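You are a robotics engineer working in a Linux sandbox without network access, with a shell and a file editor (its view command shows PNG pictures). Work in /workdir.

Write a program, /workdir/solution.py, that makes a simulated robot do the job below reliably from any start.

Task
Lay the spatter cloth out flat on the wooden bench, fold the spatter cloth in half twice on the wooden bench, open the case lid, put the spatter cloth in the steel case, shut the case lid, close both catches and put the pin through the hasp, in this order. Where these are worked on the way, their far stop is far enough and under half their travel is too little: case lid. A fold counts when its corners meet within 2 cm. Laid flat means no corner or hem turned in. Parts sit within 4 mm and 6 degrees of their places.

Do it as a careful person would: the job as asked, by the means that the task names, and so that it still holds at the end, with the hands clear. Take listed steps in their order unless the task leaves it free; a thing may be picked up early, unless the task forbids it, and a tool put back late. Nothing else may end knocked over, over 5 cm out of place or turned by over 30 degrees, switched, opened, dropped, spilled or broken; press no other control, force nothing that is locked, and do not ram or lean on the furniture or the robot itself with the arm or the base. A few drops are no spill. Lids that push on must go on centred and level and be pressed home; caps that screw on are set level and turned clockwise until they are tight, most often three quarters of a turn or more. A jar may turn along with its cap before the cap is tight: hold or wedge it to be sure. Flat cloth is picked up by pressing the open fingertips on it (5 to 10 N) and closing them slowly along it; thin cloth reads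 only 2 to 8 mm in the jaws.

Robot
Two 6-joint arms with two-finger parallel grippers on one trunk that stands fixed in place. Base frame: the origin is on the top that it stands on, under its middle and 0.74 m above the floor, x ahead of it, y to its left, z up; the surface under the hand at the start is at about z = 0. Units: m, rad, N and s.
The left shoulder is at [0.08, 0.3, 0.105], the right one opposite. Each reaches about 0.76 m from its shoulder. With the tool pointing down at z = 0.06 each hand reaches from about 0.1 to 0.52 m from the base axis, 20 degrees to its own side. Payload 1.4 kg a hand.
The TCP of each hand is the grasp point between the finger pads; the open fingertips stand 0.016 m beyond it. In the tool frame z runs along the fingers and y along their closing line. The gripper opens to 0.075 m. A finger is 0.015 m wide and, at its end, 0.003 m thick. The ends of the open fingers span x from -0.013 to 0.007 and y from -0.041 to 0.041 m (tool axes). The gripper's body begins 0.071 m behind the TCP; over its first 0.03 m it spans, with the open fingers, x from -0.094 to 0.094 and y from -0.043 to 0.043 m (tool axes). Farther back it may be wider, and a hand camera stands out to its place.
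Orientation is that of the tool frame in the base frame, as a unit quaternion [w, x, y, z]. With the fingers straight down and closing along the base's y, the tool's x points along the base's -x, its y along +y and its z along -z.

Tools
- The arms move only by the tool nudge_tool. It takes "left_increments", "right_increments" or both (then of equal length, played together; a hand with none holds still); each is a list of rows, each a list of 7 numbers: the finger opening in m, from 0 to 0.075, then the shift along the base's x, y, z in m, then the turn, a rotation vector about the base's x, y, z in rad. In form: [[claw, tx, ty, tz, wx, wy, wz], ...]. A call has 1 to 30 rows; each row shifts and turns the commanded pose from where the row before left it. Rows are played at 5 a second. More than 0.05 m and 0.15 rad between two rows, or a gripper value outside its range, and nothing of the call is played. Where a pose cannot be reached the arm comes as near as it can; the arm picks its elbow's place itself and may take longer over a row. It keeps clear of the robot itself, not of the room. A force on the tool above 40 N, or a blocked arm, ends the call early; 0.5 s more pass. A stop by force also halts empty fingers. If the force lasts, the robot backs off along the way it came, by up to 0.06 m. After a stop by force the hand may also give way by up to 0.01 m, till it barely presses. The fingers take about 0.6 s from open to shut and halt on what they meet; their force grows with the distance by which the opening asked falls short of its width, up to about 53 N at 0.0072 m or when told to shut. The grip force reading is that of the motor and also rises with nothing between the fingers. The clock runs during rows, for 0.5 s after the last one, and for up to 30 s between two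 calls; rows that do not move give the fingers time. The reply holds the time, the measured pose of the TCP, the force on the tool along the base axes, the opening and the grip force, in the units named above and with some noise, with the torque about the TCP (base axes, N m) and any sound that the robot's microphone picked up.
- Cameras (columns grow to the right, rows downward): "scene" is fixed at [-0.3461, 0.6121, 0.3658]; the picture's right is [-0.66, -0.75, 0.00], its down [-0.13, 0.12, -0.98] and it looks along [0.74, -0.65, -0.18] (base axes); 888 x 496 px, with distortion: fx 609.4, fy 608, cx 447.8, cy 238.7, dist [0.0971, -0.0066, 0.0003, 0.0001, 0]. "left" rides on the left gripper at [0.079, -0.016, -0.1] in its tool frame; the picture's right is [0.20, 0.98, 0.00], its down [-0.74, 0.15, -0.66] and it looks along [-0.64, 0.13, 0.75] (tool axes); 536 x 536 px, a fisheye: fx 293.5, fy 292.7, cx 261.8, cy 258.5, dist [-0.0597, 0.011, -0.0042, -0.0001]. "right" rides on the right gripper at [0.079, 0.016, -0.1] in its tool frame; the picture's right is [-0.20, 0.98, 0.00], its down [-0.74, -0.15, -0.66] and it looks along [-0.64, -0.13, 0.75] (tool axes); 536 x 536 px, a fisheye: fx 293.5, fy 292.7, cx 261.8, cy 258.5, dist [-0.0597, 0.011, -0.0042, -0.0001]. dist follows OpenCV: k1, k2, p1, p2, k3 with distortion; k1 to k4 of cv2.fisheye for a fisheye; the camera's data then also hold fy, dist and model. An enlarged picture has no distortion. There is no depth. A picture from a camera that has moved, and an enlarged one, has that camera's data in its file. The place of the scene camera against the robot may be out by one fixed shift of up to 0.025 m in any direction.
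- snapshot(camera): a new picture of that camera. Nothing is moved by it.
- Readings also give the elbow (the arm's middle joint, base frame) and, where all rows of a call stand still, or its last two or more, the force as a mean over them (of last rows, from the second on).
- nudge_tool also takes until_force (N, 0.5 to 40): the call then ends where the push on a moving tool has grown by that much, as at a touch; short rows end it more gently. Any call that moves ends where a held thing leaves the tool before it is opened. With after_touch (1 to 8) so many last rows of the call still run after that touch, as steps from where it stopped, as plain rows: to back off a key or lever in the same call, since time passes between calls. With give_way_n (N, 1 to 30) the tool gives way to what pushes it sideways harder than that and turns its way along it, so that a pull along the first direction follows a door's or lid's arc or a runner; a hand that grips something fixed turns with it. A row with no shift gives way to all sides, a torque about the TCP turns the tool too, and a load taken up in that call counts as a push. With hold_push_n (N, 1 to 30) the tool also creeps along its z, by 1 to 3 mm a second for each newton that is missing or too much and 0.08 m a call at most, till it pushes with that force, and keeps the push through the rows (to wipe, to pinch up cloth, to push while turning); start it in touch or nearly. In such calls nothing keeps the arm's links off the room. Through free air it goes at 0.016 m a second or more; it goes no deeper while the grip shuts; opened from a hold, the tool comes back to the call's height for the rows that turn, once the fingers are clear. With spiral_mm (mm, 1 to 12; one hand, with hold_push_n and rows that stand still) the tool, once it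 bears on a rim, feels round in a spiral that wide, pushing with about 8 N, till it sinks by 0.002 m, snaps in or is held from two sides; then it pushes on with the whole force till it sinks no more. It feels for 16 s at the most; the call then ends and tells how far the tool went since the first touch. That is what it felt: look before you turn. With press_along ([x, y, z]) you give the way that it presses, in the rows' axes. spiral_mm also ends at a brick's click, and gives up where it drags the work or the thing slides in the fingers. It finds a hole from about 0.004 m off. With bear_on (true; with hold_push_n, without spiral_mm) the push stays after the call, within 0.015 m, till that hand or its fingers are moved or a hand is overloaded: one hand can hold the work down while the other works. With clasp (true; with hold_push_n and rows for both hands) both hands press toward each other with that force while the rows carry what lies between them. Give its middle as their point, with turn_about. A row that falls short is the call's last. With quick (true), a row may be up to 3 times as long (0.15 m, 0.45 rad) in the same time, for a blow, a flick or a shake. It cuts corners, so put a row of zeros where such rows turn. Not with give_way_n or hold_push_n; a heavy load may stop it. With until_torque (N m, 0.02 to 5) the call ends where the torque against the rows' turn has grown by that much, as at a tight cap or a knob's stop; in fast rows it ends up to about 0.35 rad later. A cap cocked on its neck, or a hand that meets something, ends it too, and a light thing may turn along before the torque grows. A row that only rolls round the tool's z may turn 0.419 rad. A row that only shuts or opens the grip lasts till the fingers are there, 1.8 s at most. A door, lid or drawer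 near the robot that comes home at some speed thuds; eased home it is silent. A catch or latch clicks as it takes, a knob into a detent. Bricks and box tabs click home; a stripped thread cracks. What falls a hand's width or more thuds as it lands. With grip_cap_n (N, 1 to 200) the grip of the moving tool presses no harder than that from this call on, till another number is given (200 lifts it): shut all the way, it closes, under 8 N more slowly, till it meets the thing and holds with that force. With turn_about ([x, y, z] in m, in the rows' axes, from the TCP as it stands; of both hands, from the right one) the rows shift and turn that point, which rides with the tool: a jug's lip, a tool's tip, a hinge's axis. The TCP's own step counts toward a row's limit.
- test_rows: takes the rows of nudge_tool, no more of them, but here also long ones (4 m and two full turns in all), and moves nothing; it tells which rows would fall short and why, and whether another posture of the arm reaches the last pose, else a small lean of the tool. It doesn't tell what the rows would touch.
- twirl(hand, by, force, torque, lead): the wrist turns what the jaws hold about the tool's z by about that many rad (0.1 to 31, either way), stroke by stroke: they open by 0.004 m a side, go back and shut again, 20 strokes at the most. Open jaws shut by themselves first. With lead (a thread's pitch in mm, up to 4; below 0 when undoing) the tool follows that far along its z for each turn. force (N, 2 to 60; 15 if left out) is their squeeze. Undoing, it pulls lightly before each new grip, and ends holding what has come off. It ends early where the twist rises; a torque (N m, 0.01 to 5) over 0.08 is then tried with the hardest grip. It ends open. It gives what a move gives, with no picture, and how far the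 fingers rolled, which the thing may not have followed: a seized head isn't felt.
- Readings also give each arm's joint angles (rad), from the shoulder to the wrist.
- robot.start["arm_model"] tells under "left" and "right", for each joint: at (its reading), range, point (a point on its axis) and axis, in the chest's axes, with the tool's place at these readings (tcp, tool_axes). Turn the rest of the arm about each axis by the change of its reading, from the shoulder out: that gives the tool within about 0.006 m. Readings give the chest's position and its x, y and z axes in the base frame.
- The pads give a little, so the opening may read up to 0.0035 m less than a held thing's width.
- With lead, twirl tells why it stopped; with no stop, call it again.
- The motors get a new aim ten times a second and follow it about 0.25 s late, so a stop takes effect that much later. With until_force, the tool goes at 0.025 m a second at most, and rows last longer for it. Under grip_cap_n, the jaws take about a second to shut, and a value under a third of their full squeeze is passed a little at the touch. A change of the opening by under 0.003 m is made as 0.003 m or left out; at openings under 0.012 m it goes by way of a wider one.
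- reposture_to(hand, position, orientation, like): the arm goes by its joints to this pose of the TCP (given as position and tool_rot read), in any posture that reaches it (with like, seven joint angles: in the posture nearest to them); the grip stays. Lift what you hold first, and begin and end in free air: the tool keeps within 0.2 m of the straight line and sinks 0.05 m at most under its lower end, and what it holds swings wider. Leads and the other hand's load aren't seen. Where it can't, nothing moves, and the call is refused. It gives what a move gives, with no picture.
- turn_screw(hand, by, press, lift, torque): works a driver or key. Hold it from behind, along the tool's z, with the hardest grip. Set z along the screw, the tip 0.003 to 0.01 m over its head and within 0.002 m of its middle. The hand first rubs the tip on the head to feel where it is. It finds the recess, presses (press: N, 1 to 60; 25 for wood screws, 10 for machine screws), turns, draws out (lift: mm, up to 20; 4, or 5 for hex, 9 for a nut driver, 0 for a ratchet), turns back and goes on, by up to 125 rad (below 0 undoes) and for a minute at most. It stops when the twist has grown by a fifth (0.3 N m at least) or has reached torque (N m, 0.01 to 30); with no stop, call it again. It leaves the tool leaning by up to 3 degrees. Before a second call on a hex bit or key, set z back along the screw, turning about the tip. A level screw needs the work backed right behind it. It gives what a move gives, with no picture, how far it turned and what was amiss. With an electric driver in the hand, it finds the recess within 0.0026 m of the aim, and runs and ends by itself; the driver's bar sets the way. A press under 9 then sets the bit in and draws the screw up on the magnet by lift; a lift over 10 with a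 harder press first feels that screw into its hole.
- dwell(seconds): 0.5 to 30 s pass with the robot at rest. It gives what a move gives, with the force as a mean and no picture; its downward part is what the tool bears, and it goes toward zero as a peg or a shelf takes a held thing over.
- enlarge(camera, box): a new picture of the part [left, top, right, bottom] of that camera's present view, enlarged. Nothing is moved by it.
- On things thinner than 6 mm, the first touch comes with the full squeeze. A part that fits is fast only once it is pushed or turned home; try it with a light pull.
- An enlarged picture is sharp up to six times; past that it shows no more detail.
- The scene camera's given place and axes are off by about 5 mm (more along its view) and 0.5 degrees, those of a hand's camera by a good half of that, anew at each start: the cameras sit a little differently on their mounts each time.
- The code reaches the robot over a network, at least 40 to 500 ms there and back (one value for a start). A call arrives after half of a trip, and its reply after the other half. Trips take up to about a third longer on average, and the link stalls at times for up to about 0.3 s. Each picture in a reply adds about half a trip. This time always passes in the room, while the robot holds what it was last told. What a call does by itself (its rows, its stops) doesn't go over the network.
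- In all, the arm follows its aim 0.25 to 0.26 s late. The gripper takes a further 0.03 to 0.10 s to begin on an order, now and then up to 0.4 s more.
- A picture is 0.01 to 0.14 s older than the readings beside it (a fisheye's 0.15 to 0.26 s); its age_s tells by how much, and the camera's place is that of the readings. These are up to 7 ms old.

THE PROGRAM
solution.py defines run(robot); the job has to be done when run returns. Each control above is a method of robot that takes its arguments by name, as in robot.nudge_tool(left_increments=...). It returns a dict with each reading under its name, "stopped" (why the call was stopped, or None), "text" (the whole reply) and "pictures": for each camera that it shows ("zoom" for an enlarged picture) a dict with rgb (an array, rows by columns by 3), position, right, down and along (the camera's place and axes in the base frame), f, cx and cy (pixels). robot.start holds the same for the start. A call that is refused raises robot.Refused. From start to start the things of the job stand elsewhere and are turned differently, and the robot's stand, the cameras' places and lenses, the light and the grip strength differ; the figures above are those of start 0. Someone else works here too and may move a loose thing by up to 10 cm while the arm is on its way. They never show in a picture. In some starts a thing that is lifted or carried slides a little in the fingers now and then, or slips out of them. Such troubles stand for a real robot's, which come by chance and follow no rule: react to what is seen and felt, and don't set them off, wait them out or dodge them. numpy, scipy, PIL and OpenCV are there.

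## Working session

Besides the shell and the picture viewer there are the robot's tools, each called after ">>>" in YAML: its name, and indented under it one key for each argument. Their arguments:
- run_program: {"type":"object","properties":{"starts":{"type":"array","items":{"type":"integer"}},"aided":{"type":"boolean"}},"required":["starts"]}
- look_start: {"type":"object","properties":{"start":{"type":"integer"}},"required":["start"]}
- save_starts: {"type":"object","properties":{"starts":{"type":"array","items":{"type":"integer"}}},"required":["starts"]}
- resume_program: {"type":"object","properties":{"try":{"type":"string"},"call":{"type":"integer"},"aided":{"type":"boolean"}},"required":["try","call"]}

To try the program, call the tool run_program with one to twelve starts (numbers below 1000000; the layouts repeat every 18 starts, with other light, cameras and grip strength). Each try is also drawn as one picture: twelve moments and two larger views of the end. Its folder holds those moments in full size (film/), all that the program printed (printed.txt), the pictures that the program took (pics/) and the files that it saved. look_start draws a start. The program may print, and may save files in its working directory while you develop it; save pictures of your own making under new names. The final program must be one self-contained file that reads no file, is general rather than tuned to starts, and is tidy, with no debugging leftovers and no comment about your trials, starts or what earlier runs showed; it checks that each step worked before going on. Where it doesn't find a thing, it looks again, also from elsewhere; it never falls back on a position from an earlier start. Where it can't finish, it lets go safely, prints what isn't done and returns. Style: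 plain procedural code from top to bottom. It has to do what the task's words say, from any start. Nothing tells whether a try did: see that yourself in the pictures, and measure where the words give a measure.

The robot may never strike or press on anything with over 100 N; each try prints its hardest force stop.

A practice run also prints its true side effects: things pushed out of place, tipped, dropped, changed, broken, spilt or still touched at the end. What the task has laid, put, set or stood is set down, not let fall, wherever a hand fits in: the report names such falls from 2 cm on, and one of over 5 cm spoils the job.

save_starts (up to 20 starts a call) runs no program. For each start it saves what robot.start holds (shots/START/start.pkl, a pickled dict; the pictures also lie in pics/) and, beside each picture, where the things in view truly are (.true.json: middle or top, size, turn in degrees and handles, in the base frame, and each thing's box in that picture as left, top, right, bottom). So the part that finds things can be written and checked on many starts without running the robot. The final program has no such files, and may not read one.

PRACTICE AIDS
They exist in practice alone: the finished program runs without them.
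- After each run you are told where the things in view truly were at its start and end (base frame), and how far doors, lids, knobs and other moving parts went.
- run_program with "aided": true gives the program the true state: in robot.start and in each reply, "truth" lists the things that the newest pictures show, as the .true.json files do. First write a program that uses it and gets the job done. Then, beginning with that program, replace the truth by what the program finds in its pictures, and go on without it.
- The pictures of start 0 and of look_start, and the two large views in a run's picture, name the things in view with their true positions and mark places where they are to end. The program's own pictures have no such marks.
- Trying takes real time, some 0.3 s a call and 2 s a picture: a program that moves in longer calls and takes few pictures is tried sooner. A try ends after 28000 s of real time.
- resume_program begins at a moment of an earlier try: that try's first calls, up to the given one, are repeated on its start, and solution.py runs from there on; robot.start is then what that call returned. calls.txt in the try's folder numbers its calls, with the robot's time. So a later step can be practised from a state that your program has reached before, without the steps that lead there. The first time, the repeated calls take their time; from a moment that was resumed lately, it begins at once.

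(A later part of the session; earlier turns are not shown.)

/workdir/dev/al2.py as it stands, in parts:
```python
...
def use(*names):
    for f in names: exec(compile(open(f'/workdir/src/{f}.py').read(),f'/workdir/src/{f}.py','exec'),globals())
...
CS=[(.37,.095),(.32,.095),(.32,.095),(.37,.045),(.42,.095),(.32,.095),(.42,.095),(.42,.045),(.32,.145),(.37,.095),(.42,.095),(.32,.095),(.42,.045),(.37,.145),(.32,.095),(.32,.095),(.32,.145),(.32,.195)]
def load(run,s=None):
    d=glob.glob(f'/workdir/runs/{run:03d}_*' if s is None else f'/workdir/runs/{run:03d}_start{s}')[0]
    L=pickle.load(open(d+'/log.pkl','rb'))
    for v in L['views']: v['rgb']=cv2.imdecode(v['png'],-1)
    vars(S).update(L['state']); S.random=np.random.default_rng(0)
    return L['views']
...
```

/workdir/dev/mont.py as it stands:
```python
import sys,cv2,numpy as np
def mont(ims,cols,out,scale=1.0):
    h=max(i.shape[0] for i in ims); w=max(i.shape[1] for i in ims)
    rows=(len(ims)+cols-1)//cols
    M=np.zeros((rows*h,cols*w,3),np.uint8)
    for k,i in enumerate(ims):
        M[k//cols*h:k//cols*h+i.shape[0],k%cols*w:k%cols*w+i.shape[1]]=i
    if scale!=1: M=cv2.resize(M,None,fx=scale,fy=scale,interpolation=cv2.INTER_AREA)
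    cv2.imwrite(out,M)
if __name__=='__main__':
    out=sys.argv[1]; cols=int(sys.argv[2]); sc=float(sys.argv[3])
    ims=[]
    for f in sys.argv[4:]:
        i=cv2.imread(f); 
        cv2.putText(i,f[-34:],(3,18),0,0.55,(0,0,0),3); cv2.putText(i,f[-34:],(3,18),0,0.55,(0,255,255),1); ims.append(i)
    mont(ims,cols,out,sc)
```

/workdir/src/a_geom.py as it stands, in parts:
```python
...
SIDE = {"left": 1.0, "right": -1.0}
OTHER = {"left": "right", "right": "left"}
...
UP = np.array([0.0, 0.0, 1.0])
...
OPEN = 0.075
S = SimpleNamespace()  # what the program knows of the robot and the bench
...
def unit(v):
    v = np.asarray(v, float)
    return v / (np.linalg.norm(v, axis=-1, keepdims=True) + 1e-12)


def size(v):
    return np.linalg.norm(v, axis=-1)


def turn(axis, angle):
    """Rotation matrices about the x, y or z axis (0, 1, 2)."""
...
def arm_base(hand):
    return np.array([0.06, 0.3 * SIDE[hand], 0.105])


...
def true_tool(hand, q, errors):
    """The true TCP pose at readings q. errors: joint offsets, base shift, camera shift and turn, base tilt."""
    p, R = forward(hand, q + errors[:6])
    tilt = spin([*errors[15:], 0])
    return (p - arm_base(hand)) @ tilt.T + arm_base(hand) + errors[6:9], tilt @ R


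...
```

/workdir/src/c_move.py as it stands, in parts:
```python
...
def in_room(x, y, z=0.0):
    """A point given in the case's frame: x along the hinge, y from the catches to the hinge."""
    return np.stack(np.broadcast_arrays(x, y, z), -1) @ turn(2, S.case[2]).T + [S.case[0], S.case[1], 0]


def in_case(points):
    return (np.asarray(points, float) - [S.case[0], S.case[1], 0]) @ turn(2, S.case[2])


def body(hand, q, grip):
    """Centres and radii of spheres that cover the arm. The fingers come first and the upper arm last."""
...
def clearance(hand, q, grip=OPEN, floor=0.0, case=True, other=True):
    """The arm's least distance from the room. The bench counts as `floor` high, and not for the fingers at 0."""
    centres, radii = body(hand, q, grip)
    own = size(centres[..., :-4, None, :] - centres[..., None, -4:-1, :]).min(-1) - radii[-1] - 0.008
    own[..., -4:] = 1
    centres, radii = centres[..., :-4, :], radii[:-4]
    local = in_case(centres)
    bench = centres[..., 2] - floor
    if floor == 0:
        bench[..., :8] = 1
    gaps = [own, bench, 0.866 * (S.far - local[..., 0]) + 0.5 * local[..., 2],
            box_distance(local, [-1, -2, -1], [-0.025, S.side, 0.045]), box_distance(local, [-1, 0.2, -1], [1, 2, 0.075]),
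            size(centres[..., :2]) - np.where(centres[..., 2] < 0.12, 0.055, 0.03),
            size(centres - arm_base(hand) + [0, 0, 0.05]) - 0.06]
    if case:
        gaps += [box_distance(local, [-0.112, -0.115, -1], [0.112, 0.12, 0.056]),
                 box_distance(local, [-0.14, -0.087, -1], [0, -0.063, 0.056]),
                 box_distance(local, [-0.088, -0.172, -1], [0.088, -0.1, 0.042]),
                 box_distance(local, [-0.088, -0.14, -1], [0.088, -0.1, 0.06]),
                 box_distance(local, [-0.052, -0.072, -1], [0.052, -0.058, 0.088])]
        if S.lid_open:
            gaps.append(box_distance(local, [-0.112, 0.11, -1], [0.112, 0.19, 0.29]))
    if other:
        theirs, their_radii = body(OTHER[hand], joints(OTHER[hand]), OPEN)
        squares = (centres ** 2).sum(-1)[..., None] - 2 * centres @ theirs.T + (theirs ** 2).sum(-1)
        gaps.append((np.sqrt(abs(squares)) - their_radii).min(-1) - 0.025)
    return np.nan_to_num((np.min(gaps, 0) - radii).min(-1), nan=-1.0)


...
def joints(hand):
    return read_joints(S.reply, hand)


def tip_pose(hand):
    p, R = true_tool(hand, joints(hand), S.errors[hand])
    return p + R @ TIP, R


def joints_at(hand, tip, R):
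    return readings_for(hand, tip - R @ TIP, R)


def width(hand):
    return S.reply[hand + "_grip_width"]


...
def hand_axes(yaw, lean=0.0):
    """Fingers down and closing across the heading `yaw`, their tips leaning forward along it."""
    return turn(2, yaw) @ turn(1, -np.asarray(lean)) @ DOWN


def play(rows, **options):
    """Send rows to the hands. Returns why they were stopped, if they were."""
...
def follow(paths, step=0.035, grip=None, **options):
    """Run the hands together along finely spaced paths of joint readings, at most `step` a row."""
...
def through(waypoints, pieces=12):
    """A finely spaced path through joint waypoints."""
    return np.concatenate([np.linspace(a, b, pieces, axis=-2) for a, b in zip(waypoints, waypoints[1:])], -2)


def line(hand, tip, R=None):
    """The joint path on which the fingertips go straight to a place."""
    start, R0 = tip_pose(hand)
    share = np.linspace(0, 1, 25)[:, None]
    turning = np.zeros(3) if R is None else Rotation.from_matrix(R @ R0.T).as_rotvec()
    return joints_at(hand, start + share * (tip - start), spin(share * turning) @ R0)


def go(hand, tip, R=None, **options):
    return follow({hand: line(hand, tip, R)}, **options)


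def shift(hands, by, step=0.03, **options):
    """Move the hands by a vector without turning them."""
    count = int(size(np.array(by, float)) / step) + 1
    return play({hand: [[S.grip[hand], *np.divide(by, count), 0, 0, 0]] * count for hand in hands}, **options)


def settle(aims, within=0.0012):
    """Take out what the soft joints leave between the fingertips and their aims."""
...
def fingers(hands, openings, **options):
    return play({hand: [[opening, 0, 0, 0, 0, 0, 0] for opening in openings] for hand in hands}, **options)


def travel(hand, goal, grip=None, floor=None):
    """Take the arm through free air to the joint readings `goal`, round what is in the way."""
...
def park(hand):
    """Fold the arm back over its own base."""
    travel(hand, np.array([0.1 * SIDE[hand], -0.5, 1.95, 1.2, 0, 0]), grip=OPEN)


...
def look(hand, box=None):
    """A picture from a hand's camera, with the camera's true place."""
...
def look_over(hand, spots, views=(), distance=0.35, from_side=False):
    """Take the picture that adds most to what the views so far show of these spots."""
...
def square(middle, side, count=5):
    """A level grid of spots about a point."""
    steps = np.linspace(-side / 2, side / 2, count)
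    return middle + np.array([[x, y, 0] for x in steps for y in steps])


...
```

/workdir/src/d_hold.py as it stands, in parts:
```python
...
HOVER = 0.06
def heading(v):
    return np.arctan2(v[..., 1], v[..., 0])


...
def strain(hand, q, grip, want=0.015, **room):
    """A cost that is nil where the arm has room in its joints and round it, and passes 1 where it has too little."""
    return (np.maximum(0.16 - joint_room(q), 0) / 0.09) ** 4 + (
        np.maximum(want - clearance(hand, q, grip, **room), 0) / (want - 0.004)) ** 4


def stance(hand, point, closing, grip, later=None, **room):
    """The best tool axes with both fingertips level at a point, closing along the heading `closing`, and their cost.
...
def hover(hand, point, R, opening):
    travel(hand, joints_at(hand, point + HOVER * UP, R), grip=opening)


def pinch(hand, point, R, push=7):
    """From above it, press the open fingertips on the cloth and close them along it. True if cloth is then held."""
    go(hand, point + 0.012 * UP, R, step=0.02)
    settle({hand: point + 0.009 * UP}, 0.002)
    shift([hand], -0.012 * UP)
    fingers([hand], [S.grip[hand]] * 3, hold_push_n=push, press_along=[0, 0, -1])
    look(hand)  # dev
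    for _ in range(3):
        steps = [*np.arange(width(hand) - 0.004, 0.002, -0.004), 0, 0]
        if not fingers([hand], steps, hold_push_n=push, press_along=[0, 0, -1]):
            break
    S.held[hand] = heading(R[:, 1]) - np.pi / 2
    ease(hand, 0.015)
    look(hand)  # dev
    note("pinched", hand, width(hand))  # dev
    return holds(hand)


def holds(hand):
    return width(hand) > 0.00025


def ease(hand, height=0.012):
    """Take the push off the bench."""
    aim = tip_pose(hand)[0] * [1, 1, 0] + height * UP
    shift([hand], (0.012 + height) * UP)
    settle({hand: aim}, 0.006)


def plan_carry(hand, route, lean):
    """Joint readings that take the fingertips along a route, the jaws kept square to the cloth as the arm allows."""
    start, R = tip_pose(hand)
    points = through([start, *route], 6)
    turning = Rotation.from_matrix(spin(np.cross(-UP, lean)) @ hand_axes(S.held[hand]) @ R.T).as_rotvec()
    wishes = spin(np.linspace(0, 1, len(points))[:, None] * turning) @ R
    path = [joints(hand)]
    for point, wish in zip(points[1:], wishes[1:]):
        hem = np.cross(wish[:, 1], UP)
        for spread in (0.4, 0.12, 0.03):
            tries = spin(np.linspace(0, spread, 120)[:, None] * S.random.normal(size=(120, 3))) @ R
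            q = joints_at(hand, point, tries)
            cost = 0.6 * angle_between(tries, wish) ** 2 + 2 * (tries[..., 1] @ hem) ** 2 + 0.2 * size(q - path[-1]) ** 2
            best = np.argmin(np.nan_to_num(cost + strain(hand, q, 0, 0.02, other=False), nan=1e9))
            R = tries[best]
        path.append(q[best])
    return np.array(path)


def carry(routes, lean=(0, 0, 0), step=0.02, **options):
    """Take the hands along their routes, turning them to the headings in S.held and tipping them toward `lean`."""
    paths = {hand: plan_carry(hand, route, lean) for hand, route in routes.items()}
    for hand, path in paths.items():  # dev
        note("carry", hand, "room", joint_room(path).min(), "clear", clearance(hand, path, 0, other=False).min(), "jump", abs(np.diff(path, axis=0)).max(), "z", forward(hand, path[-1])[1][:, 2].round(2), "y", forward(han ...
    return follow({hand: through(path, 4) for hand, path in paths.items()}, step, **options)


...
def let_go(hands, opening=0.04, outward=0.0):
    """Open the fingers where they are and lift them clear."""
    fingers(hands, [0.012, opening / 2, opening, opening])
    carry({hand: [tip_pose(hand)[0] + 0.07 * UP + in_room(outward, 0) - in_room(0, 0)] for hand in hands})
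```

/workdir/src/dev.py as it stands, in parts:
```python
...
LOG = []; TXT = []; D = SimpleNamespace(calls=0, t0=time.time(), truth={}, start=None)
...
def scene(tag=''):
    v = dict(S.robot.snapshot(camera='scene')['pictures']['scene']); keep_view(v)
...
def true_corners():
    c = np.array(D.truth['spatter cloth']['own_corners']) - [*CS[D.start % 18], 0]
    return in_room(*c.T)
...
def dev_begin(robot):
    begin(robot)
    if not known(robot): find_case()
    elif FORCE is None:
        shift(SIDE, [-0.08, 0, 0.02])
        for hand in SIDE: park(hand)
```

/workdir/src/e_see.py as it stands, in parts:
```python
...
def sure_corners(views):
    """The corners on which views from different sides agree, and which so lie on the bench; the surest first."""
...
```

View /workdir/dev/a.png

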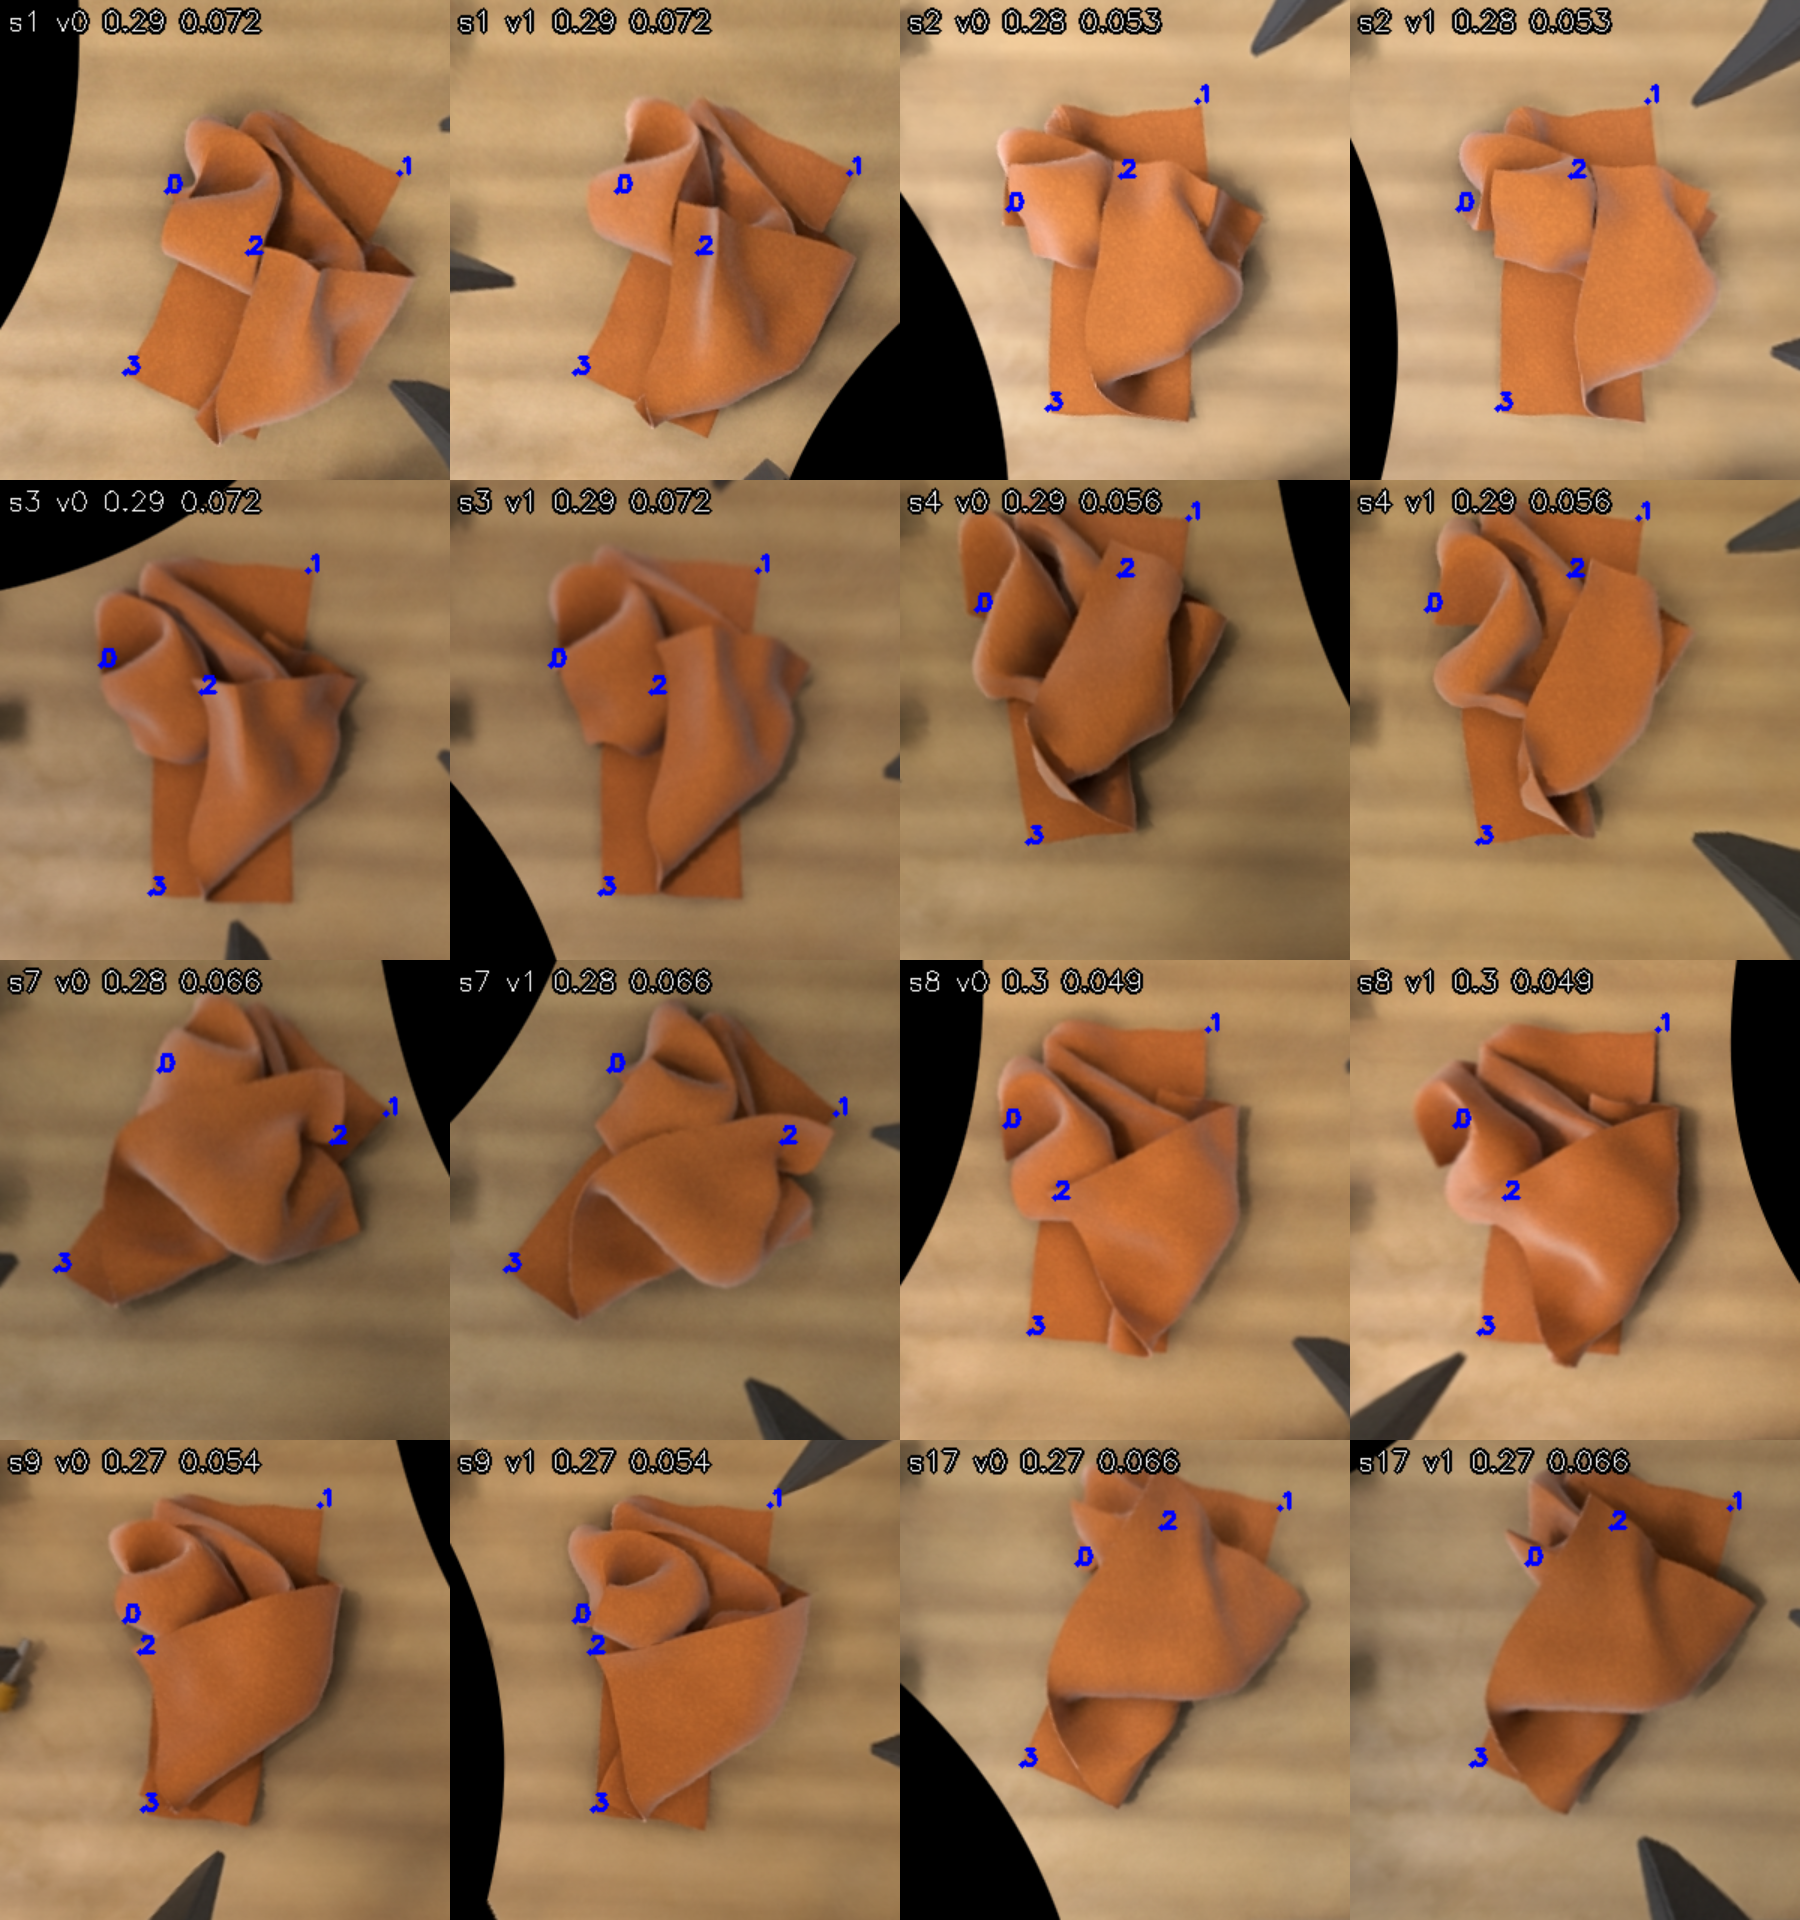

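```bash
cd /workdir
mkdir -p src/old; cp src/f_flat.py src/e_see.py src/d_hold.py src/old/; mv src/x[1-7].py src/old/; cat dev/mk2.py; cat dev/fake.py; cat /tmp/f.sh
```

```text
import sys,pickle,os,numpy as np
cal=pickle.load(open('/workdir/dev/cal2.pkl','rb')) if os.path.exists('/workdir/dev/cal2.pkl') else {}
import glob
parts=sorted(glob.glob('/workdir/src/[a-z]_*.py'))
src=''.join(open(f).read() for f in parts if not f.endswith('z_main.py'))+open('/workdir/src/dev.py').read()+open(f'/workdir/src/{sys.argv[1]}.py').read()
src+=f"\nCAL={cal!r}\nFORCE={int(sys.argv[2]) if len(sys.argv)>2 else None}\n"
open('/workdir/solution.py','w').write(src)
# kinematic stand-in, to catch plain mistakes before a real run
exec(open('/workdir/dev/al2.py').read())
class Fake:
    class Refused(Exception): pass
    def __init__(s,n):
        s.start=startpkl(n); s.q={h:read_joints(s.start,h) for h in SIDE}; s.g={h:.075 for h in SIDE}; s.t=0; s.C=np.array(CS[n%18]); s.path=[]
        s.truth=[dict(name='spatter cloth',own_corners=[[*(s.C+[-.04,-.35]+np.array(k)*[.12,.145]),.001] for k in ((1,1),(1,-1),(-1,-1),(-1,1))],lies_open=1,top_z=.002)]; s.truth+=[dict(name='case lid',now=0),dict(name='locking pin',centre=[0,0,0],yaw=0)]; s.start['truth']=s.truth; s.pin=(np.array([.133,.05,.0075]),level(np.array(1.0))); s.w={h:.002 for h in SIDE}
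    def rep(s):
        r=dict(clock=s.t,stopped=None,text='')
        for h in SIDE:
            q=s.q[h]; k=-SIDE[h]; r[h+'_joint angles']=[k*q[0],q[1],0,q[2],q[3],k*q[4]+np.pi/2,k*q[5]]; r[h+'_force']=[0,0,0]; r[h+'_moment']=[0,0,0]; r[h+'_grip_width']=max(s.g[h],0.012 if D.start in (0,10,12,13) else 0.002); r[h+'_grip_force']=0
        return r
    def nudge_tool(s,**kw):
        for h in SIDE:
            rows=kw.get(h+'_increments',[]); p,R=forward(h,s.q[h]); assert len(rows)<=30
            for r in rows:
                assert size(np.array(r[1:4]))<=(.15 if kw.get('quick') else .05) and size(np.array(r[4:]))<=.15 and 0<=r[0]<=.075,r
                p=p+r[1:4]; R=spin(r[4:])@R; q=inverse(h,p,R)
                if joint_room(q)<0: print('LIMIT',h,q,p)
                if not np.isnan(q).any(): s.q[h]=q
                pt,Rt=true_tool(h,s.q[h],S.errors[h])
                if r[0]==0 and s.g[h]>0: s.att=(h,(s.pin[0]-pt)@Rt,s.pin[1]@Rt) if size(pt-s.pin[0])<.025 else None
                if r[0]==0 and getattr(s,'att',None) and s.att[0]==h: s.pin=(pt+Rt@s.att[1],Rt@s.att[2])
                s.g[h]=r[0]; s.path.append((h,q))
        s.t+=0.8+0.2*max(len(kw.get(h+'_increments',[])) for h in SIDE)
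        return s.rep()
    def dwell(s,seconds): s.t+=seconds; return s.rep()
    def enlarge(s,camera,box): return dict(pictures={'zoom':s.snapshot(camera)['pictures'][camera]})
    def snapshot(s,camera):
        v=dict(s.start['pictures'][camera])
        if camera=='scene': return dict(pictures={camera:v})
        v['eye'],v['axes']=true_camera(camera,s.q[camera],S.errors[camera] if D.start is not None else np.zeros(17))
        uv=np.stack(np.meshgrid(np.arange(536),np.arange(536)),-1); im=np.zeros((536,536,3),np.uint8)+np.uint8([190,150,100])
        pr=forward('right',s.q['right'])[0]; pl=forward('left',s.q['left'])[0]; C=np.r_[s.C,0]
        if pr[2]>.45: polys=[pr+np.array([[0,0,0],[.08,0,-.27],[.01,.02,-.39]]),pr+np.array([[0,0,0],[-.03,.07,-.27],[.01,.02,-.39]])]
        elif s.g['left']==0 and s.g['right']>0 and pl[2]<.1: polys=[np.array([pl*[1,1,0],pl*[1,1,0]+[0,-.38,0],pl*[1,1,0]+[-.2,-.19,0]])]; s.stage=1
        elif getattr(s,'stage',0): polys=[np.array([[x,C[1]+y,0] for x,y in ((.28,-.192),(.28,-.492),(.41,-.492),(.41,-.192))])]
        else: polys=[C+np.array([[x,y,0] for x,y in ((.05,-.38),(-.02,-.2),(-.15,-.26),(-.1,-.44))])]
        for P in polys: cv2.fillPoly(im,[(project(v,through([*P,P[0]],20))*16).astype(np.int32)],[200,110,55],shift=4)
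        for z in np.linspace(0,.054,14): im[(abs(on_plane(v,uv,z)[...,:2]-s.C)<.112).all(-1)]=[50,100,70]
        hd,w=s.pin; n=np.cross(UP,w)
        for a,b,r,col in ((0,.041,.003,[150,150,155]),(-.009,.009,.0075,[220,160,30])): cv2.fillPoly(im,[(project(v,[hd+a*w+r*n,hd+b*w+r*n,hd+b*w-r*n,hd+a*w-r*n])*16).astype(np.int32)],col,shift=4)
        v['rgb']=cv2.GaussianBlur(im,(0,0),0.7)
        return dict(pictures={camera:v},truth=s.truth)
if __name__=='__main__':
    exec(compile(open('/workdir/solution.py').read(),'/workdir/solution.py','exec')); os.chdir('/tmp'); fingertip_pixels=lambda v:[]
    for n in sys.argv[1:]:
        TXT.clear(); f=Fake(int(n)); t=time.time(); run(f); print(n,'sim',round(f.t),'cpu',round(time.time()-t),[l for l in TXT if '    ' not in l[:32] and 'view' not in l][-6:])
cd /workdir; for n in "${@:2}"; do python3 dev/mk2.py $1 $n; python3 dev/fake.py $n | cut -c1-200 | uniq -c | head -8; grep -v "^\[[^]]*\]    " /tmp/log.txt | grep -vE "view|span|again|corners|pinched" | sed 's/ w=[0-9]*//' | cut -c1-150; done; python3 dev/mk2.py $1
```

```bash
cd /workdir; python3 - <<'E'
import re
p='src/c_move.py'; s=open(p).read()
s=s.replace('''    if other:
        theirs, their_radii = body(OTHER[hand], joints(OTHER[hand]), OPEN)
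''','''    if other is not False:
        theirs, their_radii = body(OTHER[hand], joints(OTHER[hand]) if other is True else other, S.grip[OTHER[hand]])
''')
open(p,'w').write(s)
p='src/d_hold.py'; s=open(p).read()
a=s.index('def pinch('); b=s.index('def holds(')
s=s[:a]+'''def bear_down(points, push):
    """From above them, set the fingertips on these points and press."""
    follow({hand: line(hand, point + 0.012 * UP) for hand, point in points.items()}, 0.02)
    settle({hand: point + 0.009 * UP for hand, point in points.items()}, 0.002)
    shift(points, -0.012 * UP)
    play({hand: [[S.grip[hand], 0, 0, 0, 0, 0, 0]] * 3 for hand in points}, hold_push_n=push, press_along=[0, 0, -1])


def pinch(points, push=7):
    """From above it, press the open fingertips on the cloth and close them along it. True if cloth is then held."""
    bear_down(points, push)
    for hand in points: look(hand)  # dev
    for _ in range(3):
        steps = [*np.arange(max(map(width, points)) - 0.004, 0.002, -0.004), 0, 0]
        if not fingers(points, steps, hold_push_n=push, press_along=[0, 0, -1]):
            break
    S.held.update({hand: heading(tip_pose(hand)[1][:, 1]) - np.pi / 2 for hand in points})
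    ease(points, 0.015)
    for hand in points: look(hand); note("pinched", hand, width(hand))  # dev
    return all(map(holds, points))


'''+s[b:]
a=s.index('def ease('); b=s.index('def plan_carry(')
s=s[:a]+'''def ease(hands, height=0.012):
    """Take the push off the bench."""
    aims = {hand: tip_pose(hand)[0] * [1, 1, 0] + height * UP for hand in hands}
    shift(hands, (0.012 + height) * UP)
    settle(aims, 0.006)


'''+s[b:]
open(p,'w').write(s)
E
grep -n "ease(\|pinch(\|other=" src/h_case.py
cat > src/f_flat.py <<'E'


# ---------------------------------------------------------------- laying the cloth flat

LANE = -0.342  # the middle line of the free bench, in the case's frame


def out_from_robot(x):
    """The case frame's x for a place so far ahead of the robot."""
    return x - S.case[0]


def far_edge():
    return min(S.far - 0.015, out_from_robot(0.48))


def plan_stroke(hand, start, end, shun=(0, 0, 0), other=False):
    """How the shut fingertips best slide from start to end, the hand leaning away from the direction `shun`.

    Returns the cost, the joint readings above the start, and those along the way."""
    share = np.array([0, 0, 0.33, 0.67, 1, 1])
    points = start + share[:, None] * (end - start) + np.array([HOVER, 0, 0, 0, 0, HOVER])[:, None] * UP
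    best = np.zeros(5)
    for spread in (1, 0.4, 0.15):
        tries = best + np.linspace(0, spread, 150)[:, None] ** 0.5 * S.random.normal(size=(150, 5)) * [0.5, 0.3, 0.35, 0.2, 1.2]
        lean, swing = (tries[:, [k]] + tries[:, [k + 1]] * (share - 0.5) for k in (0, 2))
        R = hand_axes(heading(points - arm_base(hand)), lean) @ turn(0, swing) @ turn(2, tries[:, 4:])
        q = joints_at(hand, points, R)
        cost = 2 + 2 * R[..., 2, 2] - 0.7 * R[..., 2] @ shun + 0.25 * (R[..., 0] @ unit(end - start)) ** 2
        cost = cost.mean(1) + strain(hand, q, 0, other=other).max(1) + 0.01 * tries[:, 4] ** 2
        best, path = tries[np.argmin(cost)], q[np.argmin(cost)]
    return SimpleNamespace(hand=hand, cost=cost.min(), above=path[0], path=path[1:-1], start=start, end=end)


def set_on(stroke, push, from_outside=0.0):
    """Press the shut fingertips on the start of a stroke, coming in low from `from_outside` ahead of it."""
    hand, ahead = stroke.hand, from_outside * unit(stroke.end - stroke.start)
    R = true_tool(hand, stroke.above, S.errors[hand])[1]
    travel(hand, joints_at(hand, stroke.start + ahead + HOVER * UP, R), grip=0)
    if from_outside:
        go(hand, stroke.start + ahead + 0.014 * UP)
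        settle({hand: stroke.start + ahead + 0.012 * UP}, 0.003)
    bear_down({hand: stroke.start}, push)


def slide(strokes, push):
    return follow({s.hand: through(s.path, 6) for s in strokes}, 0.012, hold_push_n=push, press_along=[0, 0, -1])


def lift_off(hands):
    ease(hands, 0.03)
    shift(hands, 0.04 * UP)


def plan_wipe(pin, start, end):
    """One hand's press on the point `pin` and the other's stroke, whichever way round is easier."""
    plans = []
    for hand in SIDE:
        hold = plan_stroke(hand, pin, pin, 1.6 * unit(end - pin))
        wipe = plan_stroke(OTHER[hand], start, end, other=hold.path[0]) if hold.cost < 4 else hold
        plans.append((hold.cost + wipe.cost, hold, wipe))
    return min(plans, key=lambda plan: plan[0])
E
cat > /tmp/t.py <<'E'
exec(open('/workdir/dev/al2.py').read()); use('b_calib','c_move','d_hold','e_see','f_flat')
def note(*a): pass
load(16,2); S.grip={h:0 for h in SIDE}; S.errors={h:np.zeros(17) for h in SIDE}
for C in sorted(set(CS)):
    S.case=np.r_[C,0]; cx=far_edge()-.15; M=in_room(cx,LANE); out=[]
    t=time.time()
    for k,(a,b) in enumerate(((1,1),(1,-1),(-1,-1),(-1,1))):
        T=in_room(cx+.15*a,LANE+.15*b); d=unit(T-M)
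        c,h,w=plan_wipe(M-.02*d,M+.06*d,T+.01*d)
        one=[plan_stroke(hh,T-.1*d,T-.02*d).cost for hh in SIDE]
        out.append(f'c{k} pin {h.hand[0]} {h.cost:.1f}+{w.cost:.1f} drag L{min(one[0],99):.1f} R{min(one[1],99):.1f}')
    print(C,' | '.join(out),round(time.time()-t,1))
E
python3 /tmp/t.py
```

```text
148:        cost = cost + strain(hand, q, grip, 0.01, other=False) + 0.02 * np.nan_to_num((q[..., 4:] ** 2).sum(-1))
224:    cost = sum(strain(hand, joints_at(hand, tips + rise * UP, R), 0.03, 0.01, case=False, other=False) for rise in (0, 0.05))
(0.32, 0.095) c0 pin l 0.3+1.3 drag L0.3 R0.1 | c1 pin l -0.3+1.0 drag L99.0 R0.0 | c2 pin l -0.2+24.9 drag L0.7 R0.2 | c3 pin r -0.3+0.3 drag L0.0 R0.0 3.1
(0.32, 0.145) c0 pin r -0.3+2.1 drag L0.1 R0.1 | c1 pin l -0.3+1.0 drag L2.1 R0.0 | c2 pin l -0.2+6.6 drag L0.4 R0.3 | c3 pin r -0.3+0.1 drag L0.0 R0.0 2.8
(0.32, 0.195) c0 pin r -0.3+2.2 drag L0.1 R0.1 | c1 pin l -0.3+0.9 drag L0.6 R0.0 | c2 pin l -0.3+20.4 drag L0.2 R0.1 | c3 pin r -0.3+0.4 drag L0.0 R0.0 2.7
(0.37, 0.045) c0 pin r -0.3+12.4 drag L1.4 R0.0 | c1 pin l -0.2+0.8 drag L99.0 R0.1 | c2 pin l 0.2+1.4 drag L99.0 R0.1 | c3 pin r -0.2+0.2 drag L0.1 R0.0 3.1
(0.37, 0.095) c0 pin l 0.3+2.0 drag L0.5 R0.0 | c1 pin l -0.3+0.8 drag L99.0 R0.0 | c2 pin l -0.1+1.8 drag L0.7 R0.1 | c3 pin r -0.3+0.4 drag L0.0 R0.0 3.1
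(0.37, 0.145) c0 pin r -0.3+1.5 drag L0.3 R0.0 | c1 pin l -0.3+0.8 drag L99.0 R0.0 | c2 pin l -0.2+3.1 drag L0.5 R0.1 | c3 pin r -0.3+0.1 drag L0.0 R0.0 2.9
(0.42, 0.045) c0 pin l 0.7+8.7 drag L2.0 R0.0 | c1 pin l -0.2+0.0 drag L99.0 R0.0 | c2 pin l 0.3+3.1 drag L99.0 R0.1 | c3 pin r -0.2+0.4 drag L0.1 R0.0 2.9
(0.42, 0.095) c0 pin r -0.3+3.4 drag L0.9 R0.0 | c1 pin l -0.3+0.5 drag L99.0 R0.0 | c2 pin l -0.2+3.1 drag L0.6 R0.1 | c3 pin r -0.3+0.1 drag L0.1 R0.0 2.8
```

```bash
cd /workdir; cat > src/x9.py <<'E'
SIGNS=((1,1),(1,-1),(-1,-1),(-1,1))
def peek(tag,n=2):
    views=[]; spots=square(in_room(far_edge()-.15,LANE),.32)
    for _ in range(n): views.append(look_over('right',spots,views))
    T=D.truth['spatter cloth']
    note('STATE',tag,T['lies_open'],T['top_z'],in_case(true_corners()).round(3),'last',len(LOG)-1); LOG[-1]['tag']=str(tag)
    return views
def flat(p): return p*[1,1,0]
def sweep_corner(k,pin,start_in=.015):
    cx=far_edge()-.15; M=in_room(cx,LANE); T=in_room(cx+.15*SIGNS[k][0],LANE+.15*SIGNS[k][1]); c=flat(true_corners()[k]); d=unit(T-M)
    end=T+.012*d; start=c+start_in*unit(end-c)
    if pin:
        back=min(-.1,(start-M)@d-.08)
        cost,hold,wipe=plan_wipe(M+max(back,-.17)*d,start,end); note('wipe',k,hold.hand,hold.cost,wipe.cost)
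        if hold.hand=='right': park('right')
        set_on(hold,12); set_on(wipe,4); look(wipe.hand); slide([wipe],4); look(wipe.hand); lift_off(SIDE); park('left')
    else:
        wipe=plan_stroke('right',start,end,other=True); note('free wipe',k,wipe.cost)
        set_on(wipe,4); look('right'); slide([wipe],4); look('right'); lift_off(['right'])
def drag_corner(k):
    cx=far_edge()-.15; M=in_room(cx,LANE); T=in_room(cx+.15*SIGNS[k][0],LANE+.15*SIGNS[k][1]); c=flat(true_corners()[k]); d=unit(T-M)
    st=plan_stroke('right',c-.022*d,T-.02*d,other=True); note('drag',k,st.cost)
    set_on(st,6,.03); look('right'); slide([st],6); look('right'); lift_off(['right'])
def ridge(points,closing,opening):
    for hand,p in points.items():
        R,cost=stance(hand,p,closing,opening); note('ridge',hand,cost,np.arccos(-R[2,2])); hover(hand,p,R,opening)
    return pinch(points)
def hang_and_lay(hands,way):
    P={h:flat(tip_pose(h)[0]) for h in hands}
    carry({h:[P[h]+.08*UP,P[h]+.17*UP,P[h]-.065*way+.17*UP] for h in hands},step=.015); scene()
    if not all(map(holds,hands)): note('lost')
    for h in hands: look(h)
    carry({h:[P[h]+a*way+z*UP for a,z in ((-.05,.135),(-.02,.105),(.03,.055),(.065,.012))] for h in hands},step=.012)
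    let_go(hands,.03)
def main(robot):
    dev_begin(robot); n=[0,1,2,3,4,7,8,9,10,12,13,17].index(D.start)
    views=peek('start',3); cs=sure_corners(views); c=true_corners(); cx=far_edge()-.15; M=in_room(cx,LANE); strokes=[]
    for hand,k in (('left',3),('right',1)):
        m=[x for x in cs if size(x['point']-c[k])<.015]; inward=m[0]['inward'] if m else unit(flat(c[(k+2)%4]-c[k]))
        note('corner',k,len(m),*((m[0]['doubt'],m[0]['point']-c[k]) if m else ()))
        T=in_room(cx+.15*SIGNS[k][0],LANE+.15*SIGNS[k][1])
        strokes.append(plan_stroke(hand,flat(c[k])+.022*inward,T+.022*unit(M-T),inward)); note('cost',strokes[-1].cost)
    push=(6,10)[n%2]
    for s in strokes[::-1]: set_on(s,push,.035); look(s.hand)
    slide(strokes,push); look('left'); look('right'); lift_off(SIDE); park('left'); peek('diagonal')
    for i in range(6):
        c=true_corners(); miss=[size(flat(c[k])-in_room(cx+.15*a,LANE+.15*b)) for k,(a,b) in enumerate(SIGNS)]
        if D.truth['spatter cloth']['lies_open']>.95 and min(size(c-np.roll(c,1,0)))>.285: break
        k=2 if i==0 else int(np.argmax(miss)); 
        if i==0: sweep_corner(2,n%3>0,.015 if n%3<2 else -.03)
        elif c[k][2]<.0025 and (k!=2 and i%2==1): drag_corner(k)
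        else: sweep_corner(k,True,-.04)
        peek(f'fix{i}k{k}')
    if D.truth['spatter cloth']['lies_open']<.85: return
    c=true_corners(); M=flat(c.mean(0)); ex=unit(flat(c[0]+c[1]-c[2]-c[3])); ey=np.cross(UP,ex); opening=(.06,.075)[n//2%2]
    if n%2==0: pts={'left':M+.128*ey,'right':M-.128*ey}; way=-ex; along=ey
    else: pts={'left':M-.128*ex,'right':M+.128*ex}; way=ey; along=ex
    if not ridge(pts,heading(way),opening):
        let_go(SIDE); park('left'); peek('no ridge'); return
    hang_and_lay(list(SIDE),way); park('left'); peek('fold1')
    c=true_corners(); p=flat(c.mean(0))+way*(.125,.075,.1)[n%3]
    if not ridge({'right':p},heading(along),opening):
        let_go(['right']); peek('no ridge2'); return
    hang_and_lay(['right'],ey if n%2==0 else -ex); peek('fold2')
E
sed -i 's/ease(hand, /ease([hand], /' src/h_case.py; grep -n "ease(" src/*.py
python3 - <<'E'
p='/workdir/dev/fake.py'; s=open(p).read()
s=s.replace("own_corners=[[*(s.C+[-.04,-.35]+np.array(k)*[.12,.145]),.001] for k in ((1,1),(1,-1),(-1,-1),(-1,1))],lies_open=1","own_corners=[[*(s.C+k),.001] for k in ((-.02,-.24),(.05,-.38),(-.03,-.31),(-.15,-.26))],lies_open=.9")
open(p,'w').write(s)
E
bash /tmp/f.sh x9 7 17 2>&1 | grep -v STATE | cut -c1-130
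```

```text
src/d_hold.py:66:    ease(points, 0.015)
src/d_hold.py:75:def ease(hands, height=0.012):
src/f_flat.py:51:    ease(hands, 0.03)
      1 LIMIT right [ 0.8273 -0.0602  1.7657  1.5976  0.4097 -1.5128] [ 0.2865 -0.211   0.1892]
      1 LIMIT right [ 0.1026 -0.3255  1.5342  1.5752  0.1182  0.6579] [ 0.2539 -0.2729  0.2589]
      1 LIMIT left [-1.0194  1.1737  0.3214  1.1915 -0.2386  1.6307] [ 0.4465 -0.172   0.0843]
      1 LIMIT left [-0.974   1.0915  0.3543  1.1831 -0.2236  1.5791] [ 0.4639 -0.1525  0.1197]
      1 LIMIT left [-0.9283  1.0088  0.3873  1.1746 -0.2086  1.5273] [ 0.4789 -0.1305  0.1548]
      1 LIMIT left [-0.8772     nan     nan     nan -0.1897 -0.8112] [ 0.4489 -0.1677  0.0834]
      1 LIMIT left [-0.9467     nan     nan     nan -0.414  -0.7424] [ 0.4469 -0.1694  0.0838]
      1 LIMIT right [-0.3602 -0.3503  1.6073  1.5452 -0.206   0.4511] [ 0.2509 -0.3155  0.2529]
[7 t=17] corner 3 1 1.576 [-0.0016,0.0005,0.0]
[7 t=17] cost -0.02766
[7 t=17] corner 1 1 0.7932 [-0.0012,0.001,0.0]
[7 t=17] cost 0.007616
[33 t=63] wipe 2 left 11.49 11.49
[58 t=108] wipe 2 left 2.901 16.2
[79 t=153] wipe 2 left 14.12 14.12
[105 t=200] wipe 2 left 5.299 5.299
[130 t=244] wipe 2 left 14.03 14.03
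[154 t=285] wipe 2 left 6.453 6.453
[179 t=329] ridge left 0.5819 0.7
[180 t=334] ridge right 5.1 0.75
[192 t=350] carry left room 0.1406 clear 0.02986 jump 0.09018 z [0.26,-0.63,-0.73] y [0.26,0.77,-0.58]
[192 t=350] carry right room 0.1446 clear 0.02167 jump 0.1436 z [0.34,-0.02,-0.94] y [-0.13,0.99,-0.07]
[196 t=354] carry left room 0.1479 clear 0.02632 jump 0.03693 z [0.06,-0.13,-0.99] y [0.32,0.94,-0.11]
[196 t=354] carry right room 0.1446 clear 0.01531 jump 0.1292 z [0.43,0.01,-0.9] y [-0.14,0.99,-0.06]
[198 t=360] carry left room 0.1491 clear 0.02632 jump 0.03387 z [0.13,-0.22,-0.97] y [0.32,0.93,-0.17]
[198 t=360] carry right room 0.33 clear 0.01531 jump 0.1469 z [0.28,0.05,-0.96] y [-0.14,0.99,0.01]
[204 t=375] ridge right 0.1967 0.15
[214 t=389] carry right room 0.1433 clear 0.02531 jump 0.07494 z [0.2,0.08,-0.98] y [0.97,-0.13,0.19]
[217 t=393] carry right room 0.143 clear 0.01055 jump 0.07061 z [-0.06,0.21,-0.98] y [1.0,-0.06,-0.07]
[219 t=399] carry right room 0.1419 clear 0.01055 jump 0.07922 z [-0.0,0.19,-0.98] y [1.0,-0.05,-0.01]
      1 17 sim 386 cpu 55 ['[183 t=349 w=50] ridge right 0.2436 0.4', '[193 t=366 w=52] pinched right 0.002', '[193 t=366 w=52] ca
[6 t=8] corner 3 1 1.582 [-0.0003,-0.0023,0.0]
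[6 t=8] cost -0.0505
[6 t=8] corner 1 1 0.7947 [0.0009,-0.0017,0.0]
[6 t=8] cost 0.0709
[31 t=48] wipe 2 left -0.1724 23.59
[52 t=90] wipe 2 left -0.152 26.69
[73 t=132] wipe 2 left -0.1935 177.8
[94 t=173] wipe 2 left -0.1862 102.8
[116 t=221] wipe 2 left -0.1696 67.27
[137 t=262] wipe 2 left -0.09984 17
[158 t=302] ridge left 0.53 0.4
[159 t=307] ridge right 31.44 0.25
[171 t=324] carry left room 0.1453 clear 0.03606 jump 0.05664 z [0.03,-0.32,-0.95] y [0.03,0.95,-0.32]
[171 t=324] carry right room 0.1453 clear 0.02292 jump 0.06969 z [0.19,0.05,-0.98] y [0.64,0.75,0.17]
[175 t=328] carry left room 0.1486 clear 0.02836 jump 0.06905 z [0.01,-0.03,-1.0] y [0.05,1.0,-0.03]
[175 t=328] carry right room 0.1472 clear 0.01597 jump 0.0673 z [0.27,-0.07,-0.96] y [0.66,0.74,0.13]
[177 t=334] carry left room 0.3529 clear 0.02836 jump 0.04906 z [0.03,-0.09,-1.0] y [0.04,1.0,-0.08]
[177 t=334] carry right room 0.3021 clear 0.01597 jump 0.08861 z [0.12,0.07,-0.99] y [0.65,0.75,0.13]
[183 t=349] ridge right 0.2436 0.4
[193 t=366] carry right room 0.1447 clear 0.01842 jump 0.113 z [0.2,0.23,-0.95] y [-0.98,0.11,-0.18]
[196 t=370] carry right room 0.1457 clear 0.01009 jump 0.2855 z [-0.06,0.61,-0.79] y [-0.99,0.06,0.12]
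[198 t=376] carry right room 0.4789 clear 0.01009 jump 0.1984 z [0.07,0.23,-0.97] y [-0.99,0.1,-0.05]
```

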